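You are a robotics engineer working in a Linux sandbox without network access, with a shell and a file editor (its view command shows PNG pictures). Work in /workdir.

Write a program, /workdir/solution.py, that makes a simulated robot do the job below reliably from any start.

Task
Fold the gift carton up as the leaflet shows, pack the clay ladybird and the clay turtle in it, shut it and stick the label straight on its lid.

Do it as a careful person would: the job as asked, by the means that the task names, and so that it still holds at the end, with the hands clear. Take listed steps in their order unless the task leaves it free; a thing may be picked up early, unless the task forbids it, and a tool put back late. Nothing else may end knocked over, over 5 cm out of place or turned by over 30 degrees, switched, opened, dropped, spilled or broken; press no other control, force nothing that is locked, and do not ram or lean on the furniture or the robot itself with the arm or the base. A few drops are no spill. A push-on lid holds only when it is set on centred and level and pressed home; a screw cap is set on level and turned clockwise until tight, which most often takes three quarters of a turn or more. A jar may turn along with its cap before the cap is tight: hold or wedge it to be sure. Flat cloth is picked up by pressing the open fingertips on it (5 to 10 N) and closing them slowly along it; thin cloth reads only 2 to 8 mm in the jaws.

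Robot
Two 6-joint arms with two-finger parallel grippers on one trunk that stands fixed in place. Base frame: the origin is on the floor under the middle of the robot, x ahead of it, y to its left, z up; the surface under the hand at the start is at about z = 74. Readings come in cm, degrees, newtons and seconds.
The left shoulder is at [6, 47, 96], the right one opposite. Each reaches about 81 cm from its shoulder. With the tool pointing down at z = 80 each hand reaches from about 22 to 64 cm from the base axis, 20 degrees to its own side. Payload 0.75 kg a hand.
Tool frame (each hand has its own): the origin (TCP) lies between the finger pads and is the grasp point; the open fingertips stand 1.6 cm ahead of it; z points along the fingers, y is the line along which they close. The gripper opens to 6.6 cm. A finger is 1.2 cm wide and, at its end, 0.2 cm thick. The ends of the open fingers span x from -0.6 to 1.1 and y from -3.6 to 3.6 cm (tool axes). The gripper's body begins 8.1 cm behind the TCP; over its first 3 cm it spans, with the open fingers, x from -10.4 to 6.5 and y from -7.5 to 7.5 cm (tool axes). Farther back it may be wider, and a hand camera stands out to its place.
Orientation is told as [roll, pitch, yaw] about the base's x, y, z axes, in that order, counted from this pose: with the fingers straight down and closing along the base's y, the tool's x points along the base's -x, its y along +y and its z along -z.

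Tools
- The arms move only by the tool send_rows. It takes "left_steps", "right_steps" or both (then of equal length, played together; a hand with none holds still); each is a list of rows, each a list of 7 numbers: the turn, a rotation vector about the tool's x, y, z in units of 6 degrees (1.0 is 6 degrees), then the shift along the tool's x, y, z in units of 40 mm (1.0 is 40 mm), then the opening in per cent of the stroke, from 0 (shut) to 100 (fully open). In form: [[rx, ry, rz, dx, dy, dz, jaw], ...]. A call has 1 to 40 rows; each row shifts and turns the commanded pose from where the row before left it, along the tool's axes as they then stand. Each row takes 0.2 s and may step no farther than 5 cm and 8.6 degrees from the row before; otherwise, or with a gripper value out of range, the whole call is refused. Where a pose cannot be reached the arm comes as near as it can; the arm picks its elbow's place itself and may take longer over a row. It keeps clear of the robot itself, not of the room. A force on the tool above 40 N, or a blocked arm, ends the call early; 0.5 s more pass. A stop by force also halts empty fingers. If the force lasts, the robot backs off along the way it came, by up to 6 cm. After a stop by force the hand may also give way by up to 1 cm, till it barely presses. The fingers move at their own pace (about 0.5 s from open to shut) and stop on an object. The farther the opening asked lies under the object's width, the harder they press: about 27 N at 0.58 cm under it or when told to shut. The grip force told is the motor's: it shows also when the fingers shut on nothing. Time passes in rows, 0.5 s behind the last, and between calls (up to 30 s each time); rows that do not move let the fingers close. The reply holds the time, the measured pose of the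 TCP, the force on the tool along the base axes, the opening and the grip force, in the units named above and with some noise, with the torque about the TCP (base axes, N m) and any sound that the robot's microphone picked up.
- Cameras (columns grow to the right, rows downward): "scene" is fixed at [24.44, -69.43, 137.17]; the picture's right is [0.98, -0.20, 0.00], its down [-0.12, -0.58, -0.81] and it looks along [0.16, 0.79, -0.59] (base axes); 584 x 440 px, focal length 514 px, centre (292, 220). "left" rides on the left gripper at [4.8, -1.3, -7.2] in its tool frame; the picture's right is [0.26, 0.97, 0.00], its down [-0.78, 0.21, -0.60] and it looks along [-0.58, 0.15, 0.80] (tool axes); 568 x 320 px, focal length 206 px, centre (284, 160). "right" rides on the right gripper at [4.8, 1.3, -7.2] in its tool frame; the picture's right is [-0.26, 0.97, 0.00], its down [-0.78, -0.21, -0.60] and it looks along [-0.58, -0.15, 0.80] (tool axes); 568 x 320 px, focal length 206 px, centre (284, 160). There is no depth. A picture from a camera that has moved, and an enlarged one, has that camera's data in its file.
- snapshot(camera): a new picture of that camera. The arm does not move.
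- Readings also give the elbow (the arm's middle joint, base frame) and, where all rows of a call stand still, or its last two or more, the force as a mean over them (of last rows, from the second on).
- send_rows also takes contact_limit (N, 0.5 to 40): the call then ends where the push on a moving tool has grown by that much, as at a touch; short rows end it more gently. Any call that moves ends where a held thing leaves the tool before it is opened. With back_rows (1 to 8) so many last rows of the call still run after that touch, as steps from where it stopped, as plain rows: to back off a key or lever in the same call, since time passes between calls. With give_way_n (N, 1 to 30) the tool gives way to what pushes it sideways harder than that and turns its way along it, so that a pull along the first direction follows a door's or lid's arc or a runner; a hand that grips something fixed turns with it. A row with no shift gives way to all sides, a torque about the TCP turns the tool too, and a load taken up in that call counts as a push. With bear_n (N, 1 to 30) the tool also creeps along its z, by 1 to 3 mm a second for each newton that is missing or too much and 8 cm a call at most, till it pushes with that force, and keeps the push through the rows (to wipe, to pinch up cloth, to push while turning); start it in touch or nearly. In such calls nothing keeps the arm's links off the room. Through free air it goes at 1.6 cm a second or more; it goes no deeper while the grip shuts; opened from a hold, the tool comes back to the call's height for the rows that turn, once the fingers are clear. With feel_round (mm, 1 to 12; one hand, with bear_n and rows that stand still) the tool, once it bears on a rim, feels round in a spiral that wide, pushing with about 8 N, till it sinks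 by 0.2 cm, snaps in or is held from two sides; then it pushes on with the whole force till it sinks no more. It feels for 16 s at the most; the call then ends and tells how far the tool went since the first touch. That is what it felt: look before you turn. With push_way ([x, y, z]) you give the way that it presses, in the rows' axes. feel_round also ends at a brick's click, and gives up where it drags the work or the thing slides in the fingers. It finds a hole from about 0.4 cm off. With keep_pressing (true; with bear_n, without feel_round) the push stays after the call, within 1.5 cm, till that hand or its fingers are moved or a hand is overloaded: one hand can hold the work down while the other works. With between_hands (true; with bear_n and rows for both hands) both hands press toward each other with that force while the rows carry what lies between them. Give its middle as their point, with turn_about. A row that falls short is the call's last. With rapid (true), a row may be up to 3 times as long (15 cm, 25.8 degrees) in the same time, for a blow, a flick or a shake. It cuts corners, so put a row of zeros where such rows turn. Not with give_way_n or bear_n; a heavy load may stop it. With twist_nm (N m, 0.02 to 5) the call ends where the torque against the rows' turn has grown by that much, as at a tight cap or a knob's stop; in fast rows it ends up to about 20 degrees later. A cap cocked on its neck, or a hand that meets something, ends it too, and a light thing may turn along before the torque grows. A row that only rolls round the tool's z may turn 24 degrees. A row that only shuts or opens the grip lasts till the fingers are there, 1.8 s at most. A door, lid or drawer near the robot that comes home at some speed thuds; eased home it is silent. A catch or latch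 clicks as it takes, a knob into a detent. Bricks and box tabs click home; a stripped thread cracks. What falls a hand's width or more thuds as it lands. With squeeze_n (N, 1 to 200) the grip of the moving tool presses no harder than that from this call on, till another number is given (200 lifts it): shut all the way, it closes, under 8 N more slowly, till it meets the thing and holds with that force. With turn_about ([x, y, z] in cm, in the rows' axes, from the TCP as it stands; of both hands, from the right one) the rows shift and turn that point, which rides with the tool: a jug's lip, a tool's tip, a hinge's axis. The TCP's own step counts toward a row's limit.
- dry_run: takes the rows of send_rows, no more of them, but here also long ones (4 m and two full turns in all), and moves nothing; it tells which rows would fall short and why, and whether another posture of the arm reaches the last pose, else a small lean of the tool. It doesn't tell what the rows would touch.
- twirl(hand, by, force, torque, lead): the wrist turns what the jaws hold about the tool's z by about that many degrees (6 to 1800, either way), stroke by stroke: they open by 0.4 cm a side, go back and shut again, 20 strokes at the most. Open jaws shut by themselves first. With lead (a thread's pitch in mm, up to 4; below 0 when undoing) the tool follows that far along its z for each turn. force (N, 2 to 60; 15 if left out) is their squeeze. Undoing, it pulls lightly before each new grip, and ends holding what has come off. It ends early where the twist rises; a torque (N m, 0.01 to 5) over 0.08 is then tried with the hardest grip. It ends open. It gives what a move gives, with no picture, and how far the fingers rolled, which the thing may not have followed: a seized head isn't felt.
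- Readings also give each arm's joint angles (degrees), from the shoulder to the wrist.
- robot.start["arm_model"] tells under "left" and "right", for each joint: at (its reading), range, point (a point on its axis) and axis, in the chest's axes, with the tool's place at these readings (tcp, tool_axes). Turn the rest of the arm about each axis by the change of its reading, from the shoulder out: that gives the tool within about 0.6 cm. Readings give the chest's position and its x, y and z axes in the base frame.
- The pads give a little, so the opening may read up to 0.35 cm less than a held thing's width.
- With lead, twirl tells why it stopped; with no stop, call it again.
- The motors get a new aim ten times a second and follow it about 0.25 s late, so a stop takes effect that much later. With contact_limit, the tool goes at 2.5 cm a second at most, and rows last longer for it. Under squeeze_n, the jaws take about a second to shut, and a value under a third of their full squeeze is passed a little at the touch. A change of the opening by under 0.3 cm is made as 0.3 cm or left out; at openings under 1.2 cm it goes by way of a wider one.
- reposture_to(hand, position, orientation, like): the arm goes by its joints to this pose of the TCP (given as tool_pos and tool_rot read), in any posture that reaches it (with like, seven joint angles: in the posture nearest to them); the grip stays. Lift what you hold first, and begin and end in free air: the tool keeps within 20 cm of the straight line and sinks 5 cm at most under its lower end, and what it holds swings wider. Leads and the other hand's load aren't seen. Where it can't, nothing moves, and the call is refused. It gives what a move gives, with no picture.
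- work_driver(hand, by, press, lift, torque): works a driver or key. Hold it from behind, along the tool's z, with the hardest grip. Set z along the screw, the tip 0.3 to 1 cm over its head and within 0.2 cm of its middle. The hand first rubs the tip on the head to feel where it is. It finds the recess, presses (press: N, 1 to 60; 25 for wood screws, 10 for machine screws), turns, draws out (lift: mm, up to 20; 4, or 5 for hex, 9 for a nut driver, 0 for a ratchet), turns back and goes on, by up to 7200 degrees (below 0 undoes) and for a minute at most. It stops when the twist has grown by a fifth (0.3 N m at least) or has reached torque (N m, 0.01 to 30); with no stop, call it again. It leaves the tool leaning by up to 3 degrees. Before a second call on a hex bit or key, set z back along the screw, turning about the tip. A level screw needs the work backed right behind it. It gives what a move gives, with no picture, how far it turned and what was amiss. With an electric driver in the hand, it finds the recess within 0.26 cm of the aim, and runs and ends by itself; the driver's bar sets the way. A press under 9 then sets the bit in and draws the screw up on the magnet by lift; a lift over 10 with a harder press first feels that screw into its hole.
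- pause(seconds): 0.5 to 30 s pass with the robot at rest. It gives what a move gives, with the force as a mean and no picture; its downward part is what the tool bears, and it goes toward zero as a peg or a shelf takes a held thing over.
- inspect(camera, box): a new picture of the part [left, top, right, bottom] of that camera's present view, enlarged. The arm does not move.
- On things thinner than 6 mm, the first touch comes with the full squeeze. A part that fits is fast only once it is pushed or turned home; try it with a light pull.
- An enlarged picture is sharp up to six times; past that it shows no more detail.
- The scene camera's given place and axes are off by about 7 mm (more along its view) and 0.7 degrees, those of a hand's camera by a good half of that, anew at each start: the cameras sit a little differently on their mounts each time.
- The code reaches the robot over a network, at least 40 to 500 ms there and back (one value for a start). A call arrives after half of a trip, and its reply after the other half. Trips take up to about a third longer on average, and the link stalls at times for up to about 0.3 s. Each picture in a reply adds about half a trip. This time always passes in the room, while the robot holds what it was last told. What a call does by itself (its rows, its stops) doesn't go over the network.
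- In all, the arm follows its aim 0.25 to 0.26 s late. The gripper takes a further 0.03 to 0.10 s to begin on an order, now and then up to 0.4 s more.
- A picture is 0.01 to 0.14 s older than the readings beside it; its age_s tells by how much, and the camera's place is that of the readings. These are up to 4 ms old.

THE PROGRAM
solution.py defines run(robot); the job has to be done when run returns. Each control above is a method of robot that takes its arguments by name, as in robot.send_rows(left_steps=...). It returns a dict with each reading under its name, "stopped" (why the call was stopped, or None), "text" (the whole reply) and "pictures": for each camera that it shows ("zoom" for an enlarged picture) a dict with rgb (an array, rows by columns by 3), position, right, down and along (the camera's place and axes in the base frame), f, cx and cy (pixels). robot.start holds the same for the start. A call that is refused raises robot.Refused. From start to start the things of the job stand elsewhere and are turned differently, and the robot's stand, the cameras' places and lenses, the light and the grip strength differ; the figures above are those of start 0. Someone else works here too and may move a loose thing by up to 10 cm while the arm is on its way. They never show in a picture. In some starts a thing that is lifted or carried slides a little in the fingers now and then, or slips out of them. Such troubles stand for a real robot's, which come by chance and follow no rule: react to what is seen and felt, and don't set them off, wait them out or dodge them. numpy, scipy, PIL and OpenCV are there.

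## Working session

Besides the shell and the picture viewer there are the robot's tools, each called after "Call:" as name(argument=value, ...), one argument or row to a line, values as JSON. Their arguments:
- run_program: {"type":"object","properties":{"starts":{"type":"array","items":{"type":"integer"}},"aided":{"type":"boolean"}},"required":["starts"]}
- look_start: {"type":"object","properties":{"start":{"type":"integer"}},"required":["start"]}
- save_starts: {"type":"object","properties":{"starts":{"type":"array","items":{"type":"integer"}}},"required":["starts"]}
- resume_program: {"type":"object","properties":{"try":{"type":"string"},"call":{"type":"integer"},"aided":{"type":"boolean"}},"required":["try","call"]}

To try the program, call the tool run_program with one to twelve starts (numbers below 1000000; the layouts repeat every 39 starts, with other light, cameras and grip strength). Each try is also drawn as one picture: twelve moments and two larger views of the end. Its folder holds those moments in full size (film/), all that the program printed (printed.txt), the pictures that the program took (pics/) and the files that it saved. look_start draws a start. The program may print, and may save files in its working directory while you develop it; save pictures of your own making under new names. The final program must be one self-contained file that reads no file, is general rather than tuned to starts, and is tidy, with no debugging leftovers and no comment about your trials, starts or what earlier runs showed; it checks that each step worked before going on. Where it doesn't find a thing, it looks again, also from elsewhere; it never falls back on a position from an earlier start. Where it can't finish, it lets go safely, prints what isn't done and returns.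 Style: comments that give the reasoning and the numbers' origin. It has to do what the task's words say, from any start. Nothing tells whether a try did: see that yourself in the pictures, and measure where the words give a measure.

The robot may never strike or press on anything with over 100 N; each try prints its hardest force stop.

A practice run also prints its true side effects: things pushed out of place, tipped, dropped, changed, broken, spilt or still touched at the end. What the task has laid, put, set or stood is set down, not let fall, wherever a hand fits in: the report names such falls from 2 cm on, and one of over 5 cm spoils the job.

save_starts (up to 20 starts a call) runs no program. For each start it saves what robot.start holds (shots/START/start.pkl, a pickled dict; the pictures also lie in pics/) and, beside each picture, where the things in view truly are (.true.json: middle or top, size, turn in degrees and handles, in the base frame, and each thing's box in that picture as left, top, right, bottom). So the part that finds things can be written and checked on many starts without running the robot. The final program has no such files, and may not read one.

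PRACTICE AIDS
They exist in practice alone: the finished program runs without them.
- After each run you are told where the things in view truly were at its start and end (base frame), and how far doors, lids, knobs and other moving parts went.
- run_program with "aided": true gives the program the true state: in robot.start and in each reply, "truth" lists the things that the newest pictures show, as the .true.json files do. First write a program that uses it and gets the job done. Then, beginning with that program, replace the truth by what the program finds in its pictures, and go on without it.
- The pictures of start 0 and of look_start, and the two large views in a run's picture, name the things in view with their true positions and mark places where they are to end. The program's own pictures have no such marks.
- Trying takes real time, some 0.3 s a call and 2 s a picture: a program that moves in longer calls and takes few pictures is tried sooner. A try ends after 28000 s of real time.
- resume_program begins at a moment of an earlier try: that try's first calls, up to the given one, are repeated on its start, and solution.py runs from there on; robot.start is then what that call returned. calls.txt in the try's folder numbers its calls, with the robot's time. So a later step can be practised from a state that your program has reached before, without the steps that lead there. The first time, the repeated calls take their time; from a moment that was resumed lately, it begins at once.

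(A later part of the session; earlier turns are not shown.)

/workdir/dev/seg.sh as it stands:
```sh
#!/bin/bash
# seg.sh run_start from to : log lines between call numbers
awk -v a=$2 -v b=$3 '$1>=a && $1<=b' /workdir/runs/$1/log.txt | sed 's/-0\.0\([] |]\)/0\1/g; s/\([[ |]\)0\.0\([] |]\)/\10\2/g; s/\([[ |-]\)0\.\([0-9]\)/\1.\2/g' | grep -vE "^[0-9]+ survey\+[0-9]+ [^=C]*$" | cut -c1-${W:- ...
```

```bash
cd /workdir; cat src/dbg.py; cat src/eyes.py
```

```text
import pickle, os, time, copy, sys
NAMES={'front':'front wall','back':'back wall','lid':'lid','tuck':'tuck flap'}
for _s in HANDS: NAMES.update({_s+' front ear':_s+' front ear',_s+' back ear':_s+' back ear',_s+' wing':_s+' lid wing',_s+' outer':_s+' outer wall',_s+' rim':_s+' wall top',_s+' inner':_s+' inner wall'})
def _ab(k): return ''.join(w[0] for w in k.split()) if ' ' in k else k
def _f(v,k=1): return ' '.join('%.*f'%(k,x) for x in v)
def plain(o):
    if type(o).__name__ in('Arm','Pose','Frame','Carton','Camera','Hands','Bench'):
        return {'__c':type(o).__name__,**{k:plain(v) for k,v in o.__dict__.items() if k not in('robot','reply','sight')}}
    if isinstance(o,dict): return {k:plain(v) for k,v in o.items()}
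    if isinstance(o,(list,tuple)): return type(o)(plain(v) for v in o)
    if isinstance(o,np.ndarray) and o.ndim==3 and o.size>1e4: return cv2.imencode('.png',np.clip(o+.5,0,255).astype(np.uint8))[1].tobytes()
    return o
def rich(o):
    if isinstance(o,dict) and '__c' in o:
        c=globals()[o['__c']]; x=c.__new__(c); x.__dict__.update({k:rich(v) for k,v in o.items() if k!='__c'}); return x
    if isinstance(o,dict): return {k:rich(v) for k,v in o.items()}
    if isinstance(o,(list,tuple)): return type(o)(rich(v) for v in o)
    if isinstance(o,bytes): return cv2.imdecode(np.frombuffer(o,np.uint8),1).astype(np.float32)
    return o
def true_place(now):
    c=now.get('gift carton')
    ys=[atan2(v['axis'][1],v['axis'][0]) for k,v in now.items() if k in('front wall','back wall','left outer wall','right outer wall') and 'axis' in v]
    if c: return vec(*c['centre'],(c['yaw']+135)%90-45 if 'yaw' in c else np.mean([(y+45)%90-45 for y in ys]),c.get('tilt',0))
class Dbg:
    def __init__(s): s.n=0; s.truth={}; s.now={}; s.f=None; s.last={}; s.resume=None; s.stop=None; s.bench=None; s.exp=None
    def log(s,*a):
        if s.f is None: s.f=open('log.txt','w')
        print(s.n,*[_f(np.ravel(x),2) if isinstance(x,(np.ndarray,float,np.floating)) else x for x in a],file=s.f,flush=True)
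    def where(s):
        f=sys._getframe(1); out=[]
        while f and len(out)<1:
            n=f.f_code.co_name
            if n[0] not in'_<' and n not in('play','move','swing','turn_joints','jaws','settle','call','look','where','state','require','take_hold'): out.append('%s+%d'%(n,f.f_lineno-f.f_code.co_firstlineno))
            f=f.f_back
        return '<'.join(out)
    def note(s,kind,r):
        s.now={t['name'].replace('gift carton ',''):t for t in r.get('truth',[])}; s.truth.update(s.now)
        if kind not in('snapshot','inspect','start'):
            e=[l for l in r['text'].split('\n') if not l.startswith(('left_','right_','clock','chest','left joints','right joints','stops so far'))]
            if e: s.log('!!',' / '.join(e)[:230])
        if kind!='start':
            for c in r.get('pictures',{}).values(): cv2.imwrite('my/%03d.jpg'%s.n,c['rgb'][:,:,::-1])
    def state(s,H,hs):
        F=s.bench.carton.frame if s.bench and s.bench.carton else Frame(0,0,0)
        A={_ab(k):t['now'] for k,t in sorted(s.now.items()) if 'now' in t}
        ch={k:v for k,v in A.items() if abs(v-s.last.get(k,0))>1.5}; s.last.update(ch)
        t=' '.join('%s=%.0f'%kv for kv in ch.items()); c=true_place(s.now)
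        if c is not None and np.any(abs(c-s.last.get('C',0))>(.15,.15,.15,1,1)): s.last['C']=c; t+=' C[%s]'%_f(c)
        s.log(s.where(),*['%s[%s|%s|g%.2f]'%(h[0],_f(F.local(H.pose(h).p)),_f(H.lag(h)),H.reply[h+'_finger_gap']) for h in hs],t,*['F%s=%.0f'%(h[0],np.linalg.norm(H.reply[h+'_ft_force'])) for h in HANDS if np.linalg.norm(H.reply[h+'_ft_force'])>30])
    def save(s,kind,**d): pickle.dump(plain(dict(d,truth=s.now,alltruth=s.truth,n=s.n,where=s.where())),open('my/%s_%03d.pkl'%(kind,s.n),'wb'))
DBG=Dbg()
def hook():
    os.makedirs('my',exist_ok=True)
    def wrap(c,name):
        def deco(f):
            o=getattr(c,name) if not isinstance(c,dict) else c[name]
            def _w(*a,**k): return f(o,*a,**k)
            c.__setitem__(name,_w) if isinstance(c,dict) else setattr(c,name,_w)
        return deco
    G=globals()
    @wrap(Hands,'call')
    def _(o,H,control,**kw):
        DBG.n+=1
        try: r=o(H,control,**kw)
        except H.robot.Refused as e: DBG.log('!! REFUSED',control,str(e)[:200]); raise
        DBG.note(control,r); return r
    @wrap(Hands,'play')
    def _(o,H,ways,*a,**k):
        try: o(H,ways,*a,**k)
        finally: DBG.state(H,list(ways))
    @wrap(Hands,'jaws')
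    def _(o,H,h,*a,**k):
        r=o(H,h,*a,**k); DBG.state(H,[h]); return r
    def _up(s,*a): Exception.__init__(s,*a); DBG.log('##',type(s).__name__,DBG.where(),str(a[0])[:200])
    Upset.__init__=Failed.__init__=_up
    @wrap(Sight,'carton')
    def _(o,S,guess,loose=(),*a,**k):
        t=time.process_time(); K=o(S,guess,loose,*a,**k); c=true_place(DBG.now)
        DBG.log('>> fit %.1fs'%(time.process_time()-t),_f(K.frame.numbers[:3]),'moved',_f((K.frame.numbers-guess.frame.numbers)[:3]),'' if c is None else 'err '+_f(K.frame.numbers[:3]-c[[0,1,3]],2),'mis %.3f'%S.misfit(K),
                *['%s %.0f/%.0f'%(_ab(n),K.angles[n],DBG.truth.get(NAMES[n],{}).get('now',-99)) for n in loose])
        DBG.save('fit',cameras=S.cameras,guess=guess,loose=list(loose),found=K); return K
    @wrap(G,'find_animal')
    def _(o,c,name,*a):
        r=o(c,name,*a); t=DBG.truth.get('clay '+name)
        DBG.log('>>',name,r[0] and _f(r[0].numbers[:3]),r[1],t and 'true '+_f([*t['centre'],t.get('yaw',0)])); DBG.save('animal',camera=c,name=name); return r
    @wrap(G,'find_label')
    def _(o,c,plane,reach):
        r=o(c,plane,reach); t=DBG.truth.get('label'); DBG.log('>> label',r,t and 'true '+_f([*plane.local(vec(*t['centre'])),t.get('yaw',0)+90-plane.yaw],2)); DBG.save('label',camera=c,plane=plane,reach=reach); return r
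    @wrap(Bench,'attempt')
    def _(o,B,step,*a):
        DBG.bench=B; name=' '.join((step.__name__,)+a); DBG.log('== STEP',name,'t=%.0f'%B.hands.reply['clock'],time.strftime('%T')); DBG.save('state',bench=B,step=name)
        if name==DBG.stop: raise Failed('debug stop')
        return o(B,step,*a)
    if DBG.resume:
        if isinstance(DBG.resume[1],str):
            run=DBG.resume[0]+'_start'+re.search(r'start(\d+)',os.getcwd())[1]
            DBG.resume=run,int(re.search(r'(\d+) == STEP '+DBG.resume[1],open('/workdir/runs/%s/log.txt'%run).read())[1])
        d=rich(pickle.load(open('/workdir/runs/%s/my/state_%03d.pkl'%DBG.resume,'rb'))); DBG.n=d['n']; DBG.truth=d['alltruth']
        if not DBG.exp: STEPS[:]=STEPS[[' '.join((s[1].__name__,)+s[2:]) for s in STEPS].index(d['step']):]
        def _init(B,robot):
            B.__dict__.update(d['bench'].__dict__); B.hands.robot=robot; B.hands.reply=robot.start; B.sight=None,None
            if DBG.exp:
                STEPS[:]=[('exp',DBG.exp)]
                for h,a in B.hands.arms.items():
                    a.stay(robot.start); a.gap=0 if robot.start[h+'_finger_force']>2 else robot.start[h+'_finger_gap']
                B.hands.pin_commands()
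        Bench.__init__=_init
_run=run
def run(robot):
    hook(); DBG.note('start',robot.start); _run(robot); DBG.log('== END t=%.0f'%DBG.bench.hands.reply['clock'],time.strftime('%T'))


# ---------------------------------------------------------------------------------------------
# Finding the half-made carton, the animals and the label in the hand cameras' pictures
# ---------------------------------------------------------------------------------------------

def channels(camera):
    return np.moveaxis(cv2.GaussianBlur(camera.rgb, (0, 0), 0.7), -1, 0)


def card_votes(camera):
    """For each pixel: 1 for card, -1 for what shows that no card is there. The black robot, which may hide card, has
    no vote; nor has glare, and white has little: it may be card in full light, or the label."""
    r, g, b = channels(camera)
    card = (r > 1.22 * g) & (r < 2.3 * g) & (b > 0.9 * g) & (r > 1.1 * b) & (r > 28)
    other = ~card & (((b > 1.15 * r) & (g > 1.02 * r) & (b > 30)) | (g > 70)) & (r < 0.95 * r.max())
    white = (b > 0.85 * g) & (r > 0.95 * np.maximum(g, b))
    return cv2.GaussianBlur((card - other * (1 - 0.6 * white)).astype(np.float32) * (1 - camera.hidden), (0, 0), 1.5)


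def votes_under(votes, mask):
    return cv2.mean(votes, mask)[0] * cv2.countNonZero(mask)


def climb(score, start, steps, halvings):
    """Pattern search for the numbers with the highest score: steps in each while that gains, then halves the steps."""
    best, steps = np.array(start, float), np.diag(np.array(steps, float))
    top = score(best)
    for _ in range(halvings + 1):
        for _ in range(8):
            before = best
            for step in steps:
                for trial in (best + step, best - step):
                    value = score(trial)
                    if value > top:
                        best, top = trial, value
                        break
            if best is before:
                break
        steps = steps / 2
    return best


class Sight:
    """Pictures of the carton, in which the outline of its model is matched to the card's."""

    def __init__(self, cameras):
        self.cameras = cameras
        self.votes = [card_votes(camera) for camera in cameras]

    def masks(self, frame, solids):
        """Of each panel only the face towards the camera is pink; its cut edges are grey."""
        faces = [frame.point(solid).reshape(2, -1, 3) for solid in solids]
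        return [camera.mask([inner if (inner[0] - outer[0]) @ (camera.p - inner[0]) > 0 else outer
                             for outer, inner in faces]) for camera in self.cameras]

    def score(self, frame, solids):
        return sum(map(votes_under, self.votes, self.masks(frame, solids)))

    def misfit(self, carton):
        """The share of pixels in and near the model's outline that contradict it."""
        wrong = right = 0.0
        for votes, mask in zip(self.votes, self.masks(carton.frame, carton.solids())):
            near = cv2.dilate(mask, np.ones((41, 41), np.uint8)) - mask
            right += votes_under(np.maximum(votes, 0), mask)
            wrong += votes_under(np.maximum(-votes, 0), mask) + votes_under(np.maximum(votes, 0), near)
        return (wrong + 100) / (wrong + right + 100)

    def placed(self, carton, step):
        solids, (*place, tilt, lift) = carton.solids(), carton.frame.numbers
        place = climb(lambda x: self.score(Frame(*x, tilt, lift), solids), place, (step, step, 4 * step),
                      int(np.log2(step / 0.03)))
        return carton.moved(*place, tilt, lift)

    def crease(self, carton, name, angles):
        """The one of these angles that fits best; a crease that does not show keeps near the angle expected."""
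        def merit(angle):
            return self.score(carton.frame, carton.folded({name: angle}).solids()) - abs(angle - carton.angles[name])

        return carton.folded({name: float(max(angles, key=merit))})

    def carton(self, guess, loose=()):
        """The carton's place, up to a hand's width from the guess, and the angles of the loose creases."""
        carton = self.placed(guess, 4.0)
        for name in loose:
            carton = self.crease(carton, name, range(-10, 131, 10))

        def model(x):
            return carton.moved(*x[:3]).folded(dict(zip(loose, x[3:])))

        def merit(x):
            strain = sum(abs(angle - guess.angles[name]) for name, angle in zip(loose, x[3:]))
            return self.score(Frame(*x[:3]), model(x).solids()) - strain

        if not loose:
            return carton
        return model(climb(merit, [*carton.frame.numbers[:3], *(carton.angles[name] for name in loose)],
                           [0.4, 0.4, 1.6] + [6] * len(loose), 3))


def plan_view(camera, frame, reach, cell):
    """What the camera sees of a frame's xy plane: (points in the frame, colours, which of them are in view)."""
    xs, ys = (np.arange(-half, half + cell / 2, cell) for half in reach)
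    points = np.stack([*np.meshgrid(xs, ys), np.zeros((len(ys), len(xs)))], -1)
    pixels = np.clip(camera.project(frame.point(points)), -10, 5000).astype(np.float32)
    seen = cv2.remap(1 - camera.hidden, pixels[..., 0], pixels[..., 1], cv2.INTER_NEAREST) > 0
    return points, np.moveaxis(camera.colours(pixels), -1, 0), seen


def is_red(r, g, b):
    return (r > 2.4 * g) & (r > 2.0 * b) & (r > 35)


def is_green(r, g, b):
    return (g > 1.5 * b) & (g > 0.95 * r) & (g > 22)


ANIMALS = {"ladybird": is_red, "turtle": is_green}


def disc(radius):
    return cv2.getStructuringElement(cv2.MORPH_ELLIPSE, (2 * radius + 1,) * 2)


def grown(mask, radius):
    return cv2.dilate(mask.astype(np.uint8), disc(radius)) > 0


def shrunk(mask, radius):
    return ~grown(~mask, radius)


def find_animal(camera, name):
    """The animal's middle and long axis, as a Frame, and whether all of it shows; None if it is not in view."""
    cell, table = 0.15, Frame(41, 5, 0, lift=0.7)  # a plane through the animals' widest part
    points, (r, g, b), seen = plan_view(camera, table, (23, 58), cell)
    paint = shrunk(grown(ANIMALS[name](r, g, b) & seen, 3), 3)
    labels, count = ndimage.label(grown(shrunk(paint, 4), 4))
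    shells = [labels == 1 + index for index in range(count)]
    shells = [shell for shell in shells if 4 < cell ** 2 * shell.sum() < 30]  # square cm, from half hidden to seen aslant
    if not shells:
        return None, False
    # Of several, the one with most board or card round it: the table's wood has less blue than either.
    shell = max(shells, key=lambda shell: ((b > 0.85 * g) & seen & grown(shell, 13) & ~grown(shell, 7)).sum())
    near = grown(shell, 11)
    # The turtle's head and legs are green as well; the ladybird's head is black.
    limbs = paint if name == "turtle" else (g < 0.45 * np.median(g[near & seen & ~shell])) & (b < 1.25 * r + 2)
    labels, _ = ndimage.label(shrunk(grown(shell | limbs & near & seen, 2), 2))
    body = labels == labels[shell].max()
    axis = np.linalg.eigh(np.cov(points[body][:, :2].T))[1][:, 1]
    return Frame(*table.point(points[body].mean(0))[:2], atan2(axis[1], axis[0])), seen[grown(body, 2)].all()


LABEL = np.array([(3.75, 2.5, 0), (-3.75, 2.5, 0), (-3.75, -2.5, 0), (3.75, -2.5, 0)])


def find_label(camera, plane, reach):
    """The label's (x, y, yaw) in a frame's xy plane: a red heart in the middle of a white oblong. None if not seen."""
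    cell = 0.1
    points, (r, g, b), seen = plan_view(camera, plane, reach, cell)
    pale = seen & (r < 1.2 * g) & (b < 1.15 * r) & (b > 0.75 * r) & (g > 35)
    hearts, count = ndimage.label(grown(shrunk(seen & (r > 1.8 * g) & (r > 30), 2), 2))
    for heart in (hearts == 1 + index for index in range(count)):
        middle = points[heart].mean(0)
        around = abs(np.linalg.norm(points - middle, axis=-1) - 1.6) < 0.4
        if not 0.4 < cell ** 2 * heart.sum() < 4 or pale[around].mean() < 0.5:
            continue
        # Shade leaves the paper half of its brightness; the feeder and the fingers have under a third of it.
        white = pale & (g > 0.4 * np.percentile(g[around], 80))
        white = shrunk(grown(white, 3), 3)  # over print and border
        votes = cv2.GaussianBlur(white.astype(np.float32), (0, 0), 1.2)

        def share(x, scale=1.0):
            u, v = np.meshgrid(np.linspace(-1, 1, 76), np.linspace(-1, 1, 51))
            spots = (np.stack([u, v], -1) * LABEL[0, :2] * scale) @ rot_z(x[2])[:2, :2].T + x[:2]
            return ndimage.map_coordinates(votes, ((spots + reach) / cell).T[::-1], order=1).mean()

        start = max((vec(*middle[:2], yaw) for yaw in range(-80, 91, 10)), key=share)
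        best = climb(share, start, (0.3, 0.3, 4), 4)
        if share(best) > 0.7 and share(best, 1.5) < 0.65:
            return best
    return None
```

```bash
cd /workdir; W=170 dev/seg.sh 066_start43 160 233 | grep -vE '^[0-9]+ (let_go|survey)' | head -80
```

```text
160 raise_flap+5 r[-2.5 -18.5 13.3|-.1 .2 -.1|g4.00] bw=89 lid=-2 riw=1
162 roll_side+11 r[-.9 -20.5 10.2|-.1 -.1 0|g0.00] 
164 roll_side+12 r[-.6 -6.3 6.1|.1 .1 .4|g6.30] lbe=94 riw=11 row=90 rwt=73 C[35.4 15.2 74.7 -3.0 0]
165 roll_side+16 r[-.7 -6.5 2.3|-.2 .3 .3|g3.58] rbe=93 rfe=89 riw=64 rwt=87
166 roll_side+19 r[-.6 -7.9 1.5|-.1 .2 -.2|g0.97] bw=91 lbe=91 rbe=90 riw=110 rwt=70 C[35.4 14.5 74.9 -1.0 1.0]
167 roll_side+20 r[-.6 -8.0 1.4|-.1 .1 -.2|g0.93]  C[35.3 14.3 74.9 -1.0 1.0]
167 ## FAULT latch
168 latch_side+3 r[-2.4 -11.4 9.8|0 -.1 0|g6.03] lbe=85 rfe=87 riw=60 rwt=46 C[36.0 13.9 74.8 5.0 0]
173 >> fit .2s 36.3 14.2 5.3 moved .7 -.4 5.0 err .03 .09 .28 mis .010 front 82/82 back 80/78 ro 52/51 ri 65/60
173 ## Upset fold_side+19 the right side's tab did not click home
176 >> fit .2s 36.4 14.2 5.3 moved 0 0 0 err .06 .06 .28 mis .009 front 82/82 back 80/78 ro 52/51 ri 66/60
177 press_floor+3 l[-1.6 -.2 10.2|0 -.1 0|g0.00] 
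178 press_floor+4 l[-1.3 -.7 .2|-.3 .5 -.2|g0.00] 
179 force_side+18 r[-1.1 -14.7 10.3|0 .2 .1|g4.00] 
180 force_side+19 r[-.7 -11.7 4.4|.2 -.1 -.2|g4.00] rwt=49
181 force_side+19 r[-.7 -11.7 4.4|.2 -.1 -.2|g4.00] riw=62
182 force_side+19 r[-.9 -11.6 4.5|0 0 -.1|g4.00] 
183 force_side+20 r[-.9 -8.5 5.8|.1 -.2 .1|g1.10] rfe=91 riw=53 row=86 rwt=70
184 force_side+21 l[.3 -4.9 .2|1.0 2.6 -1.3|g0.00] r[.2 -9.5 5.8|1.3 -1.2 .2|g1.10] riw=71 row=87 rwt=65 C[37.9 12.9 74.7 2.0 0] Fl=37 Fr=31
185 !! stopped in row 5 (right hand): the force on the tool passed its limit at 50 N (the readings are from after the stop); the commanded pose is now the measured one
187 ## Upset force_side+23 stopped in row 5 (right hand): the force on the tool passed its limit at 50 N (the readings are from after the stop); the commanded pose is now
187 force_side+23 l[.3 -5.0 .3|0 .0 0|g0.00] r[.2 -9.6 5.9|0 0 0|g1.10] 
192 >> fit .2s 38.0 15.8 1.3 moved 1.6 1.6 -4.0 err .10 .09 .28 mis .009 front 81/81 back 78/77 ro 52/51 ri 66/60
193 press_floor+3 l[-1.3 -.4 10.1|.2 -.3 -.1|g0.00] 
194 press_floor+4 l[-1.2 -.9 .2|-.2 .3 -.2|g0.00] 
195 force_side+18 r[-1.0 -15.0 10.3|0 -.1 0|g4.00] 
196 force_side+19 r[-1.0 -11.6 4.7|-.1 0 .1|g4.00] 
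197 force_side+20 r[-.6 -8.3 5.6|.4 -.1 0|g1.23] riw=49 row=87 rwt=76
198 force_side+21 l[-1.2 -7.5 1.1|-.2 -.1 -.4|g0.00] r[0 -8.8 5.7|.9 -.6 0|g1.25] rfe=89 riw=104 row=89 rwt=69 C[38.6 14.9 74.7 0 .0]
199 force_side+23 l[-1.3 -7.7 1.2|-.2 -.3 -.3|g0.00] r[-.2 -9.0 5.3|.7 -.7 -.3|g1.50]  C[38.5 14.9 75.2 0 4.0]
200 force_side+24 r[-.8 -8.6 6.4|.1 0 .0|g3.00] l[-1.0 -1.9 1.6|0 .1 .1|g0.00] fw=79 lfe=82 rbe=87 riw=60 row=57 rwt=46 C[39.2 17.7 74.7 -6.0 0]
205 >> fit .2s 39.3 17.7 -6.1 moved 1.3 1.9 -7.4 err .11 -.01 .92 mis .011 front 78/79 back 79/77 ro 52/51 ri 68/60
206 drag+9 l[-2.0 .1 8.9|0 .1 0|g6.60] 
207 drag+10 l[-5.5 -3.8 8.9|-.1 0 -.1|g6.60] bw=74 riw=58 row=45 rwt=44 C[36.8 15.9 74.7 -4.0 0]
210 >> fit .2s 36.9 16.1 -3.8 moved 1.4 1.6 -3.8 err .09 .17 .20 mis .011 front 78/79 back 76/74 ro 44/45 ri 64/58
210 ## Upset fold_side+19 the right side's tab did not click home
213 >> fit .2s 36.9 16.1 -4.0 moved 0 0 -.2 err .06 .17 -.05 mis .010 front 78/79 back 76/74 ro 46/45 ri 64/58
214 press_floor+3 l[-1.6 .1 10.0|0 .2 -.2|g0.00] 
215 press_floor+4 l[-1.0 -1.2 .2|0 0 -.2|g0.00] low=0
216 force_side+18 r[-.6 -15.3 9.7|0 -.1 -.1|g4.08] 
217 force_side+19 r[-1.0 -11.7 4.2|-.1 .1 .1|g4.10] riw=65 rwt=51
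218 force_side+19 r[-1.0 -11.7 4.2|-.1 .1 .1|g4.10] 
219 force_side+19 r[-1.0 -11.9 4.0|-.1 0 -.1|g4.10] row=43
220 force_side+20 r[-.8 -8.4 5.8|.2 -.2 .2|g1.05] rbe=90 riw=55 row=86 rwt=67
221 force_side+21 l[-.3 -5.6 .3|.8 1.6 -1.2|g0.00] r[.7 -9.3 5.9|1.6 -1.2 .3|g1.15] fw=77 riw=136 row=90 rwt=1 C[37.2 14.7 74.7 2.0 0]
222 force_side+23 l[-.3 -5.9 .4|.8 1.4 -1.1|g0.00] r[.7 -9.5 5.5|1.6 -1.4 -.1|g1.43] riw=132 rwt=6 C[37.1 14.6 75.1 3.0 3.0] Fr=35
223 force_side+24 r[-.9 -8.6 6.3|0 0 -.1|g3.00] l[-1.0 -2.3 1.6|0 -.3 .1|g0.00] riw=79 row=55 rwt=16 C[38.3 18.0 74.8 -13.0 0]
228 >> fit .2s 38.3 18.1 -12.4 moved 1.4 2.1 -8.3 err -.02 .12 .65 mis .012 front 77/77 back 75/74 ro 52/51 ri 59/79
229 drag+9 l[-2.1 .2 8.7|-.1 .2 -.2|g6.60] 
230 drag+10 l[-3.8 -4.4 9.0|.1 .1 0|g6.60] bw=72 fw=75 riw=74 row=41 C[36.8 15.8 74.7 -9.0 0]
233 >> fit .2s 36.8 16.0 -9.2 moved 1.3 1.5 -9.2 err .02 .15 -.20 mis .011 front 75/75 back 74/72 ro 41/41 ri 53/74
233 ## Upset fold_side+19 the right side's tab did not click home
233 ## Failed attempt+8 the right side's tab did not click home
233 == END t=650 01:30:43
```

```bash
cd /workdir; W=170 dev/seg.sh 066_start42 183 224 | grep -vE '^[0-9]+ (survey)' | head -60; echo; W=170 dev/seg.sh 066_start42 356 416 | grep -vE '^[0-9]+ (survey|view_of)' | head -60
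```

```text
183 roll_side+20 l[-.7 8.1 1.5|-.2 0 -.1|g0.87] 
183 ## FAULT latch
184 latch_side+3 l[-2.3 11.2 9.7|-.1 -.1 -.1|g6.05] liw=64 low=52 lwt=50 riw=88 rwt=93 C[34.8 3.0 75.3 2.0 4.0]
185 let_go+9 l[-3.3 15.7 24.6|-.2 0 -.1|g6.60] 
186 let_go+9 r[-1.6 -12.4 16.4|0 0 -.2|g6.60] riw=90 rwt=90 C[34.9 2.5 74.7 3.0 0]
189 >> fit .1s 34.9 2.6 2.7 moved -.5 .4 .4 err .01 .09 -.33 mis .013 lo 50/50 li 60/64
189 ## Upset fold_side+19 the left side's tab did not click home
192 >> fit .1s 34.9 2.6 2.5 moved 0 0 -.1 err -.03 .09 -.45 mis .012 lo 50/50 li 59/64
193 press_floor+3 r[-1.7 .2 10.2|-.2 .1 0|g0.00] 
194 press_floor+4 r[-1.1 1.2 .1|-.1 0 -.3|g0.00] 
195 force_side+18 l[-.6 14.9 10.2|.1 -.1 .1|g3.96] 
196 force_side+19 l[-1.0 11.8 4.4|-.1 .2 -.1|g3.96] 
197 force_side+19 l[-1.0 11.8 4.3|-.1 .1 -.1|g3.96] 
198 force_side+19 l[-.9 11.7 4.3|0 .1 -.1|g3.96] 
199 force_side+19 l[-.9 11.6 4.4|0 0 -.1|g3.96] 
200 force_side+20 l[-.9 8.2 5.8|.1 0 .2|g1.01] low=87 lwt=63
201 !! stopped in row 1 (left hand): the held thing left the tool; the commanded pose is now the measured one
204 force_side+21 r[-.8 7.6 1.5|.2 .2 0|g0.00] l[-.8 8.5 5.9|.2 .2 .2|g0.94] liw=118 low=90 C[35.2 2.6 75.3 5.0 4.0]
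205 !! stopped in row 4 (left hand): the force on the tool passed its limit at 48 N (the readings are from after the stop); the commanded pose is now the measured one
207 ## Upset force_side+23 stopped in row 4 (left hand): the force on the tool passed its limit at 48 N (the readings are from after the stop); the commanded pose is now 
207 force_side+23 r[-.7 7.6 1.5|.1 -.1 0|g0.00] l[-.7 8.7 5.8|.1 .1 0|g0.92] liw=109 lwt=71 C[35.4 2.6 75.8 6.0 7.0]
208 let_go+9 r[-1.3 -1.6 15.2|.1 0 .0|g0.00]  C[34.3 .9 74.7 0 .0]
209 let_go+9 l[-1.0 20.8 17.2|0 -.1 .1|g6.60] 
212 >> fit .1s 34.2 1.0 -.5 moved -.7 -1.6 -3.0 err -.08 .07 -.45 mis .015 lo 93/90 li 59/108
213 press_floor+3 r[-1.5 .2 10.2|0 .1 0|g0.00] 
214 press_floor+4 r[-1.1 1.0 .1|-.1 -.2 -.3|g0.00] liw=107
215 force_side+18 l[-.9 13.2 12.3|0 .0 0|g4.14] 
216 force_side+19 l[-.9 9.6 6.5|0 0 .1|g4.14] lwt=72
217 !! heard: click
217 force_side+20 l[-1.0 8.2 5.7|0 0 .0|g1.15] liw=98 lwt=81
218 force_side+21 r[-1.1 7.6 1.6|-.1 .2 .1|g0.00] l[-1.0 8.3 5.6|-.1 .1 -.1|g1.03] liw=87 lwt=94 C[34.2 1.1 74.7 0 .0]
219 force_side+23 r[-1.1 7.7 1.6|-.1 .3 .1|g0.00] l[-1.0 8.7 5.4|0 .4 -.2|g1.40]  Fl=33
220 force_side+24 l[-1.0 8.5 6.3|-.1 0 -.1|g3.06] r[-.9 1.8 1.4|.1 -.2 -.1|g0.00] bw=89 C[34.4 1.0 74.7 0 .0]
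221 let_go+9 r[-1.5 -4.9 15.9|0 .1 -.1|g0.00] 
222 let_go+9 l[-1.6 20.9 17.3|.1 0 -.2|g6.55] 

356 peel_label+8 r[-4.6 -37.0 7.6|0 0 .1|g1.01] 
357 peel_label+9 r[-4.6 -37.0 7.7|0 0 .2|g0.02] 
358 peel_label+12 r[-3.3 -37.4 14.4|0 0 -.1|g0.02] 
359 stick_label+25 l[2.9 0 19.1|-.1 0 .1|g6.58] 
361 stick_label+27 r[-1.7 -2.2 10.4|.1 -.2 .1|g0.02] 
362 stick_label+27 r[-1.6 -2.1 10.3|.1 -.1 0|g0.02] 
363 ## FAULT label
363 >> label None true -.03 -.09 .18 -.35
363 ## Upset stick_label+32 the label is not in the jaws
364 let_go+9 r[-10.7 -11.9 18.6|0 0 -.1|g0.02] 
365 let_go+9 l[4.2 5.0 34.0|.1 0 .1|g6.58] 
370 >> fit .0s 38.1 5.3 12.1 moved .1 .1 -.2 err -.02 .01 .10 mis .017
372 >> label None true 2.20 -6.60 16.30 146.00
374 >> label None true 4.00 3.50 16.50 128.00
376 >> label None true 2.20 -15.30 16.10 113.00
378 >> label None true 9.60 -2.00 17.00 131.00
380 >> label None true 9.40 -12.70 16.50 122.00
382 >> label None true -6.60 -5.80 16.10 127.00
384 >> label None true 1.00 -24.10 16.40 100.00
385 stick_label+22 r[4.4 -31.3 33.7|-.2 0 -.2|g0.02] 
387 stick_label+22 r[-6.0 -21.6 14.8|-.1 -.1 -.2|g0.02] 
388 stick_label+25 l[2.8 0 18.8|-.2 -.1 -.2|g6.58] 
390 stick_label+27 r[-1.8 -2.0 10.5|-.1 0 .2|g0.02] 
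391 stick_label+27 r[-1.8 -2.0 10.3|-.1 0 .0|g0.02] 
392 >> label None true -2.75 3.00 -.03 69.90
393 stick_label+36 r[-1.9 -2.1 7.8|.2 -.1 .6|g0.02] 
394 stick_label+37 l[2.8 -2.0 6.3|.1 .1 .3|g0.00] 
395 stick_label+38 r[-4.0 -2.1 8.8|.1 -.1 -.1|g1.17] 
396 stick_label+39 r[-4.9 -7.0 12.9|.1 -.1 .1|g2.97] 
397 stick_label+41 l[2.7 -1.9 6.2|.1 .1 .2|g0.00] 
398 stick_label+41 l[0 -1.8 6.1|-.1 .2 .1|g0.00] 
399 stick_label+41 l[-2.4 -1.8 6.0|.1 .2 0|g0.00] 
400 stick_label+41 l[-2.8 -.3 6.0|.1 .1 0|g0.00] 
401 stick_label+41 l[-2.8 -3.4 6.0|0 .2 0|g0.00]  C[38.0 5.5 74.7 12.0 0]
402 stick_label+41 l[.1 -3.4 6.1|.1 .2 .1|g0.00] 
403 stick_label+41 l[0 -.2 6.1|0 .2 .1|g0.00] 
404 stick_label+41 l[3.0 -.2 6.3|0 .2 .3|g0.00] 
405 stick_label+41 l[2.9 -3.4 6.3|-.1 .2 .3|g0.00] 
406 stick_label+42 l[3.3 .1 19.0|.2 .1 0|g6.60] 
406 == STEP check_label t=1020 01:41:03
407 let_go+9 l[4.1 5.1 33.9|0 .1 0|g6.60] 
408 let_go+9 r[-13.9 -16.7 21.4|0 -.1 -.1|g6.55] 
413 >> fit .1s 37.9 5.7 11.6 moved -.2 .4 -.5 err .02 .09 -.40 mis .018 lid 92/92
414 check_label+4 l[1.0 -.2 18.7|0 -.2 -.3|g6.60] 
415 >> label None true -.44 -19.32 13.53 171.40
415 ## Failed check_label+9 the label is not straight on a shut lid
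416 let_go+9 l[2.0 5.4 34.2|0 .3 .2|g6.60] 
416 == END t=1046 01:41:35
```

```bash
cd /workdir; for d in runs/06[2-6]_start*; do [ -f $d/log.txt ] || continue; a=$(grep -E 'peel_label\+1[0-9]|stick_label\+2[67] r' $d/log.txt | grep -oE 'r\[[^]]*\]' | grep -oE 'g[0-9.]+' | tr '\n' ' '); b=$(grep -E 'press_floor\+3 r|press_rim\+5 r' $d/log.txt | grep -oE 'r\[[^]]*\]' | grep -oE 'g[0-9.]+' | tr '\n' ' '); echo "$(basename $d) label: $a | empty: $b"; done; grep -h '>> label' runs/06[35]_start*/log.txt | awk '{print}' | cut -c1-90 | sed -n '3~4p' | head -30
```

```text
062_start0 label: g0.04  | empty: g0.00 g0.00 g0.00 g0.00 
062_start18 label: g0.04  | empty: g0.00 g0.00 
062_start22 label: g0.02  | empty: g0.00 g0.00 g0.00 g0.00 
062_start27 label:  | empty: g0.00 g0.00 g0.00 g0.00 
062_start29 label: g0.02  | empty: g0.00 
062_start3 label:  | empty: g0.00 
062_start4 label:  | empty: 
062_start9 label: g0.02  | empty: g0.00 g0.00 g0.00 g0.00 
063_start1 label: g0.02  | empty: g0.00 g0.00 g0.00 g0.00 
063_start11 label:  | empty: g0.00 g0.00 g0.00 g0.00 
063_start13 label: g0.02  | empty: g0.00 g0.00 g0.00 g0.00 g0.00 
063_start17 label: g0.03  | empty: g0.00 g0.00 g0.00 
063_start20 label: g0.02  | empty: g0.00 g0.00 g0.00 g0.00 g0.00 
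063_start27 label: g0.03  | empty: g0.00 g0.00 g0.00 g0.00 g0.00 
063_start3 label: g0.04  | empty: g0.00 g0.00 g0.00 
063_start30 label: g0.04  | empty: g0.00 g0.00 g0.00 g0.00 g0.00 
063_start31 label: g0.04  | empty: g0.00 g0.00 g0.00 
063_start4 label: g0.04  | empty: g0.00 g0.00 g0.00 g0.00 g0.00 
065_start41 label: g0.04 g0.04  | empty: g0.00 g0.00 g0.00 
065_start47 label: g0.03 g0.03 g0.03  | empty: g0.00 g0.00 g0.00 
065_start58 label: g0.03 g0.03 g0.03  | empty: g0.00 g0.00 
065_start60 label: g0.04 g0.04  | empty: g0.00 g0.00 g0.00 
065_start62 label: g0.03 g0.03 g0.03  | empty: g0.00 g0.00 g0.00 g0.00 
065_start63 label: g0.01 g0.01 g0.01  | empty: g0.00 g0.00 g0.00 g0.00 
065_start65 label: g0.04 g0.04  | empty: g0.00 g0.00 
065_start67 label: g0.04 g0.04  | empty: g0.00 g0.00 g0.00 
065_start71 label: g0.03 g0.03  | empty: g0.00 g0.00 g0.00 
065_start72 label: g0.04 g0.04 g0.04 g0.04 g0.04  | empty: g0.00 g0.00 g0.00 
066_start39 label:  | empty: g0.00 g0.00 g0.00 g0.00 g0.00 g0.00 g0.00 g0.00 g0.00 
066_start42 label: g0.02 g0.02 g0.02 g0.02 g0.02  | empty: g0.00 g0.00 g0.00 g0.00 g0.00 g0.00 
066_start43 label:  | empty: g0.00 
066_start73 label:  | empty: g0.00 g0.00 
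066_start74 label:  | empty: g0.00 g0.00 g0.00 g0.00 g0.00 
066_start75 label:  | empty: g0.00 g0.00 
066_start76 label:  | empty: g0.00 g0.00 g0.00 
066_start77 label:  | empty: g0.00 g0.00 g0.00 g0.00 g0.00 
342 >> label -0.05 -0.10 0.00 true -0.25 -0.19 0.04 -0.62
332 >> label 2.01 6.15 -1.25 true 2.00 6.10 0.00 -1.00
316 >> label None true 2.50 6.00 0.00 0.00
334 >> label 0.24 -0.22 -0.25 true 0.02 -0.28 -0.00 0.00
318 >> label 2.05 6.20 0.00 true 2.50 6.00 0.00 0.00
344 >> label -3.20 5.73 -1.25 true -2.50 6.00 0.00 0.00
318 >> label 1.75 -7.00 0.00 true 1.90 -7.00 0.00 0.00
318 >> label -2.12 -8.63 0.75 true -2.50 -9.00 0.00 0.00
310 >> label -3.06 6.19 0.00 true -2.50 6.00 0.00 0.00
344 >> label None true 1.70 8.00 0.00 1.00
363 >> label -0.14 -0.10 0.00 true -0.38 -0.13 0.05 0.00
355 >> label -0.14 -0.20 0.00 true -0.31 -0.71 -0.02 -0.43
359 >> label 0.26 -0.25 -1.00 true -0.47 -0.18 -0.25 -0.75
346 >> label -0.04 0.00 0.00 true -0.22 -0.31 -0.05 -0.68
323 >> label 0.05 -0.10 0.00 true -0.05 -0.09 0.11 -0.10
348 >> label 0.16 -0.20 0.00 true -0.18 0.44 -0.13 -0.38
333 >> label 0.19 -0.29 -1.75 true 0.09 0.53 0.15 -1.00
324 >> label 0.15 -0.19 -0.25 true -0.11 -0.25 0.03 -0.38
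341 >> label -0.05 -0.31 0.00 true 0.02 -0.46 0.25 -0.70
343 >> label -0.13 -0.20 0.00 true -0.16 -0.18 0.11 -0.50
334 >> label 0.05 -0.10 0.00 true -0.46 -0.40 -0.11 -0.50
```

```bash
cd /workdir; for d in runs/06[356]_start*; do [ -f $d/log.txt ] || continue; echo "$(basename $d) $(grep -A1 'heard: click' $d/log.txt | grep -v -e heard -e '^--' | awk '{print $2}' | tr '\n' ' ') | $(grep -c 'press_rim+6' $d/log.txt) $(grep 'heard' $d/log.txt | grep -v 'heard: click$' | cut -c1-80)"; done; cat dev/marg.py | head -50; cat dev/ev.sh
```

```text
063_start1 press_rim+6 latch_side+5  | 2 
063_start11 press_rim+6 latch_side+5  | 2 
063_start13 press_rim+6 latch_side+5  | 2 
063_start17 press_rim+6 latch_side+5  | 2 
063_start20 press_rim+6 latch_side+5  | 2 
063_start27 press_rim+6 latch_side+5  | 2 
063_start3 press_rim+6 latch_side+5  | 2 
063_start30 press_rim+6 latch_side+5  | 2 
063_start31 press_rim+6 latch_side+5  | 2 
063_start4 press_rim+6 latch_side+5  | 2 
065_start41 press_rim+6 press_rim+6  | 2 
065_start47 press_rim+6 latch_side+5  | 2 
065_start58 press_rim+6 latch_side+5  | 2 
065_start60 press_rim+6 latch_side+5  | 2 
065_start62 press_rim+6 latch_side+5  | 2 
065_start63 press_rim+6 press_rim+6  | 2 
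065_start65 press_rim+6 press_rim+6  | 2 
065_start67 press_rim+6 press_rim+6  | 2 
065_start71 press_rim+6 latch_side+5  | 2 
065_start72 press_rim+6 latch_side+5  | 2 
066_start39 press_rim+6  | 2 
066_start42 press_rim+6 force_side+20  | 1 
066_start43  | 0 
066_start73 press_rim+6 latch_side+5  | 2 
066_start74 press_rim+6 latch_side+5  | 2 
066_start75 press_rim+6 latch_side+5  | 2 
066_start76 press_rim+6 press_rim+6  | 2 
066_start77 press_rim+6  | 2 
# marg.py glob : margins of critical steps from logs (true angles are carried forward)
import sys,glob,re,numpy as np
for R in sorted(glob.glob('/workdir/runs/'+sys.argv[1])):
    A={}; out=[]; tk=[]; ge=0
    for l in open(R+'/log.txt'):
        A.update({k:int(v) for k,v in re.findall(r' ([a-z]+)=(-?\d+)\b',l) if k!='t'})
        w=l.split()[1]
        if w=='get_under_ear+9': ge+=1
        if 'STEP fold_side right' in l: out.append('w%d/%d'%(A.get('fw',0),A.get('bw',0)))
        if w.startswith('latch_side+7'): h=l.split()[2][0]; out.append('%s%d(%d/%d)'%(h,A.get(h+'wt',0),A['fw'],A['bw']) if h=='r' else 'l%d'%A.get('lwt',0))
        if 'STEP pack ladybird' in l: out.append('rims %d/%d'%(A['rwt'],A['lwt']))
        if w.startswith('shut_lid') and 40<A.get('lid',0)<66:
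            a,t=np.radians([A['lid'],A['lid']+A['tf']]); tk.append('%d/%d:%.1f,%.1f'%(A['lid'],A['tf'],4.9-9.5*np.sin(a)-5.3*np.sin(t)+4.6,.1+9.5*np.cos(a)+5.3*np.cos(t)))
    F=re.findall(r'F[lr]=(\d+)',open(R+'/log.txt').read())
    print(R.split('/')[-1].replace('start',''),'ear x%d'%ge,*out,'|',*tk[-3:],'| F',max(F+['0']))
#!/bin/bash
# ev.sh run : troubles of all starts of a run
cd /workdir; date +%T; for R in runs/${1}*; do echo "$R $(grep '== ' $R/log.txt | tail -2 | tr '\n' ' ')"; grep -E "##|!!" $R/log.txt | grep -v "heard: click$" | cut -c1-${W:-150} | head -${2:-12}; done
```

```bash
cd /workdir; W=190 dev/seg.sh 066_start75 300 362 | grep -vE '^[0-9]+ (survey|let_go)' | head -60; W=170 dev/seg.sh 066_start77 202 213
```

```text
304 >> fit .1s 39.1 4.9 9.9 moved .1 -.1 -.1 err -.27 .11 -.12 mis .020 lid 0/-1 tuck 52/50
304 == STEP shut_lid t=818 01:35:34
304 ## FAULT tuck
304 >> fit .1s 39.1 4.9 9.9 moved 0 .0 0 err -.27 .11 -.12 mis .020 lid 0/-1 tuck 52/50
305 shut_lid+28 l[8.8 11.9 19.8|0 .1 -.1|g3.97] 
306 shut_lid+29 l[6.7 0 19.8|0 .0 -.1|g3.97] 
308 shut_lid+31 l[.7 0 12.2|.2 0 .3|g6.04] bw=91 lid=23 tf=88
309 shut_lid+36 l[-.3 -.1 11.1|.1 0 .4|g6.35] lid=32
311 shut_lid+36 l[-1.0 -.1 10.3|.2 -.3 .6|g6.39] lid=41
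313 shut_lid+36 l[-1.3 -.1 10.0|.1 -.4 1.0|g6.39] lid=44
315 shut_lid+36 l[-1.6 -.1 9.2|-.1 -.6 1.0|g6.39] lid=52 tf=84
316 shut_lid+36 l[-2.3 -.1 7.6|-.4 -.8 .7|g6.39] lid=69 tf=75
317 shut_lid+36 l[-2.0 .2 6.5|-.2 -.6 .3|g6.42] lid=78 tf=72 C[39.8 5.2 74.7 10.0 0]
318 shut_lid+36 l[-2.0 .3 6.5|-.1 -.4 .4|g6.14] 
319 shut_lid+39 l[-2.7 .5 6.4|.3 .5 -.3|g6.57] lid=80 tf=53 C[39.6 5.4 74.7 11.0 0]
320 shut_lid+40 l[-2.8 .6 6.3|.3 .6 0|g6.54] fw=90 lid=86 tf=34
321 shut_lid+41 l[-3.2 .1 14.0|.1 0 -.2|g6.54] lid=50 tf=44
324 >> fit .1s 39.0 5.4 10.5 moved -.1 .5 .6 err -.48 .11 -.53 mis .149 lid 49/50
324 ## Upset shut_lid+43 the lid did not stay shut
327 >> fit .1s 39.1 5.5 10.7 moved .1 0 .2 err -.38 .16 -.33 mis .015 lid 52/50 tuck 42/44
328 shut_lid+28 l[.1 11.9 16.6|0 .1 0|g6.54] 
329 shut_lid+29 l[-2.3 0 16.6|-.1 0 .0|g6.54] 
331 shut_lid+31 l[-1.2 -.2 10.3|-.2 -.2 0|g6.17] lid=56 tf=48 C[40.0 5.3 74.7 10.0 0]
332 shut_lid+36 l[-.1 0 10.8|-.1 -.2 0|g6.14] lid=51 C[40.2 5.4 74.7 10.0 0]
334 shut_lid+36 l[-.7 .1 9.8|-.1 -.2 0|g5.86] lid=60 C[40.7 5.5 74.7 9.0 0]
336 shut_lid+36 l[-.5 0 9.1|-.2 -.2 -.1|g5.39] lid=65 C[41.5 5.5 74.7 11.0 0]
338 shut_lid+36 l[.1 -.2 8.9|-.2 -.3 .1|g5.36] lid=67 C[42.2 5.5 74.7 12.0 0]
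339 shut_lid+36 l[-.2 -.3 7.8|-.1 -.3 .2|g5.36] lid=75 C[42.4 5.5 74.7 13.0 0]
340 shut_lid+36 l[-.6 -.3 6.9|-.1 -.2 .2|g5.36] lid=80 tf=51
341 shut_lid+36 l[-.8 -.5 6.7|.1 -.3 .4|g5.36] 
342 shut_lid+39 l[-2.1 -.4 6.4|.1 .4 -.4|g6.57] lid=83 C[41.6 5.6 74.7 14.0 0]
343 shut_lid+40 l[-2.3 -.5 6.3|0 .4 .1|g6.54] lid=87 tf=30
344 shut_lid+41 l[-2.3 -.8 14.0|.1 .1 -.2|g6.57] lid=52 tf=42 C[41.3 5.4 74.7 14.0 0]
347 >> fit .1s 40.9 5.4 14.3 moved 1.8 -.1 3.6 err -.38 -.04 .27 mis .146 lid 53/52
347 ## Upset shut_lid+43 the lid did not stay shut
350 >> fit .2s 40.9 5.5 14.2 moved 0 .2 -.1 err -.35 .12 .17 mis .013 lid 53/52 tuck 44/42
351 shut_lid+28 l[.6 11.7 16.5|-.1 .1 0|g6.57] 
352 shut_lid+29 l[-2.2 0 16.4|0 .0 -.1|g6.57] 
354 shut_lid+31 l[-1.2 -.1 10.2|-.1 -.1 0|g6.26] lid=56 tf=48 C[41.9 5.5 74.7 14.0 0]
355 shut_lid+36 l[0 .1 10.8|.1 0 .0|g5.98] lid=52 C[42.2 5.6 74.7 14.0 0]
357 shut_lid+36 l[-.6 -.2 9.8|0 -.2 0|g5.98] lid=61 C[42.4 5.6 74.7 14.0 0]
359 shut_lid+36 l[-.6 -.1 9.1|-.2 -.1 0|g5.30] lid=66 C[43.0 5.6 74.7 15.0 0]
361 shut_lid+36 l[-.2 -.2 8.8|-.2 -.2 .2|g5.30] lid=69 C[43.5 5.7 74.7 15.0 0]
362 shut_lid+36 l[-.5 -.4 7.8|0 -.3 .3|g5.30] lid=75 C[43.9 5.7 74.7 15.0 0]
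202 roll_side+19 l[-.4 8.0 1.6|.1 -.1 0|g0.99] lbe=90 lfe=90 liw=109 lwt=71 riw=86
203 roll_side+20 l[-.5 8.0 1.6|0 -.1 0|g0.92] 
203 ## FAULT latch
204 latch_side+3 l[-2.4 11.3 9.6|0 .0 -.2|g6.04] liw=107 rwt=95 C[34.7 10.6 75.3 0 4.0]
205 let_go+9 l[-3.6 15.7 24.6|-.2 0 -.1|g6.60] 
206 let_go+9 r[-1.4 -12.3 16.3|0 .1 -.4|g6.58] rwt=93 C[35.0 9.9 74.7 0 .0]
209 >> fit .1s 34.5 9.6 -.5 moved -.8 .1 .2 err -.48 -.28 -.50 mis .016 lo 92/90 li 65/108
210 press_rim+5 l[-1.5 7.7 8.4|0 -.1 -.1|g0.00] 
211 press_rim+5 l[-1.6 7.8 8.4|-.1 0 -.1|g0.00] 
212 press_rim+6 l[-1.6 7.8 9.0|-.1 0 0|g0.00] 
213 let_go+9 l[-3.0 13.1 23.7|-.1 0 -.2|g0.00] 
213 == STEP pack ladybird t=551 01:29:38
```

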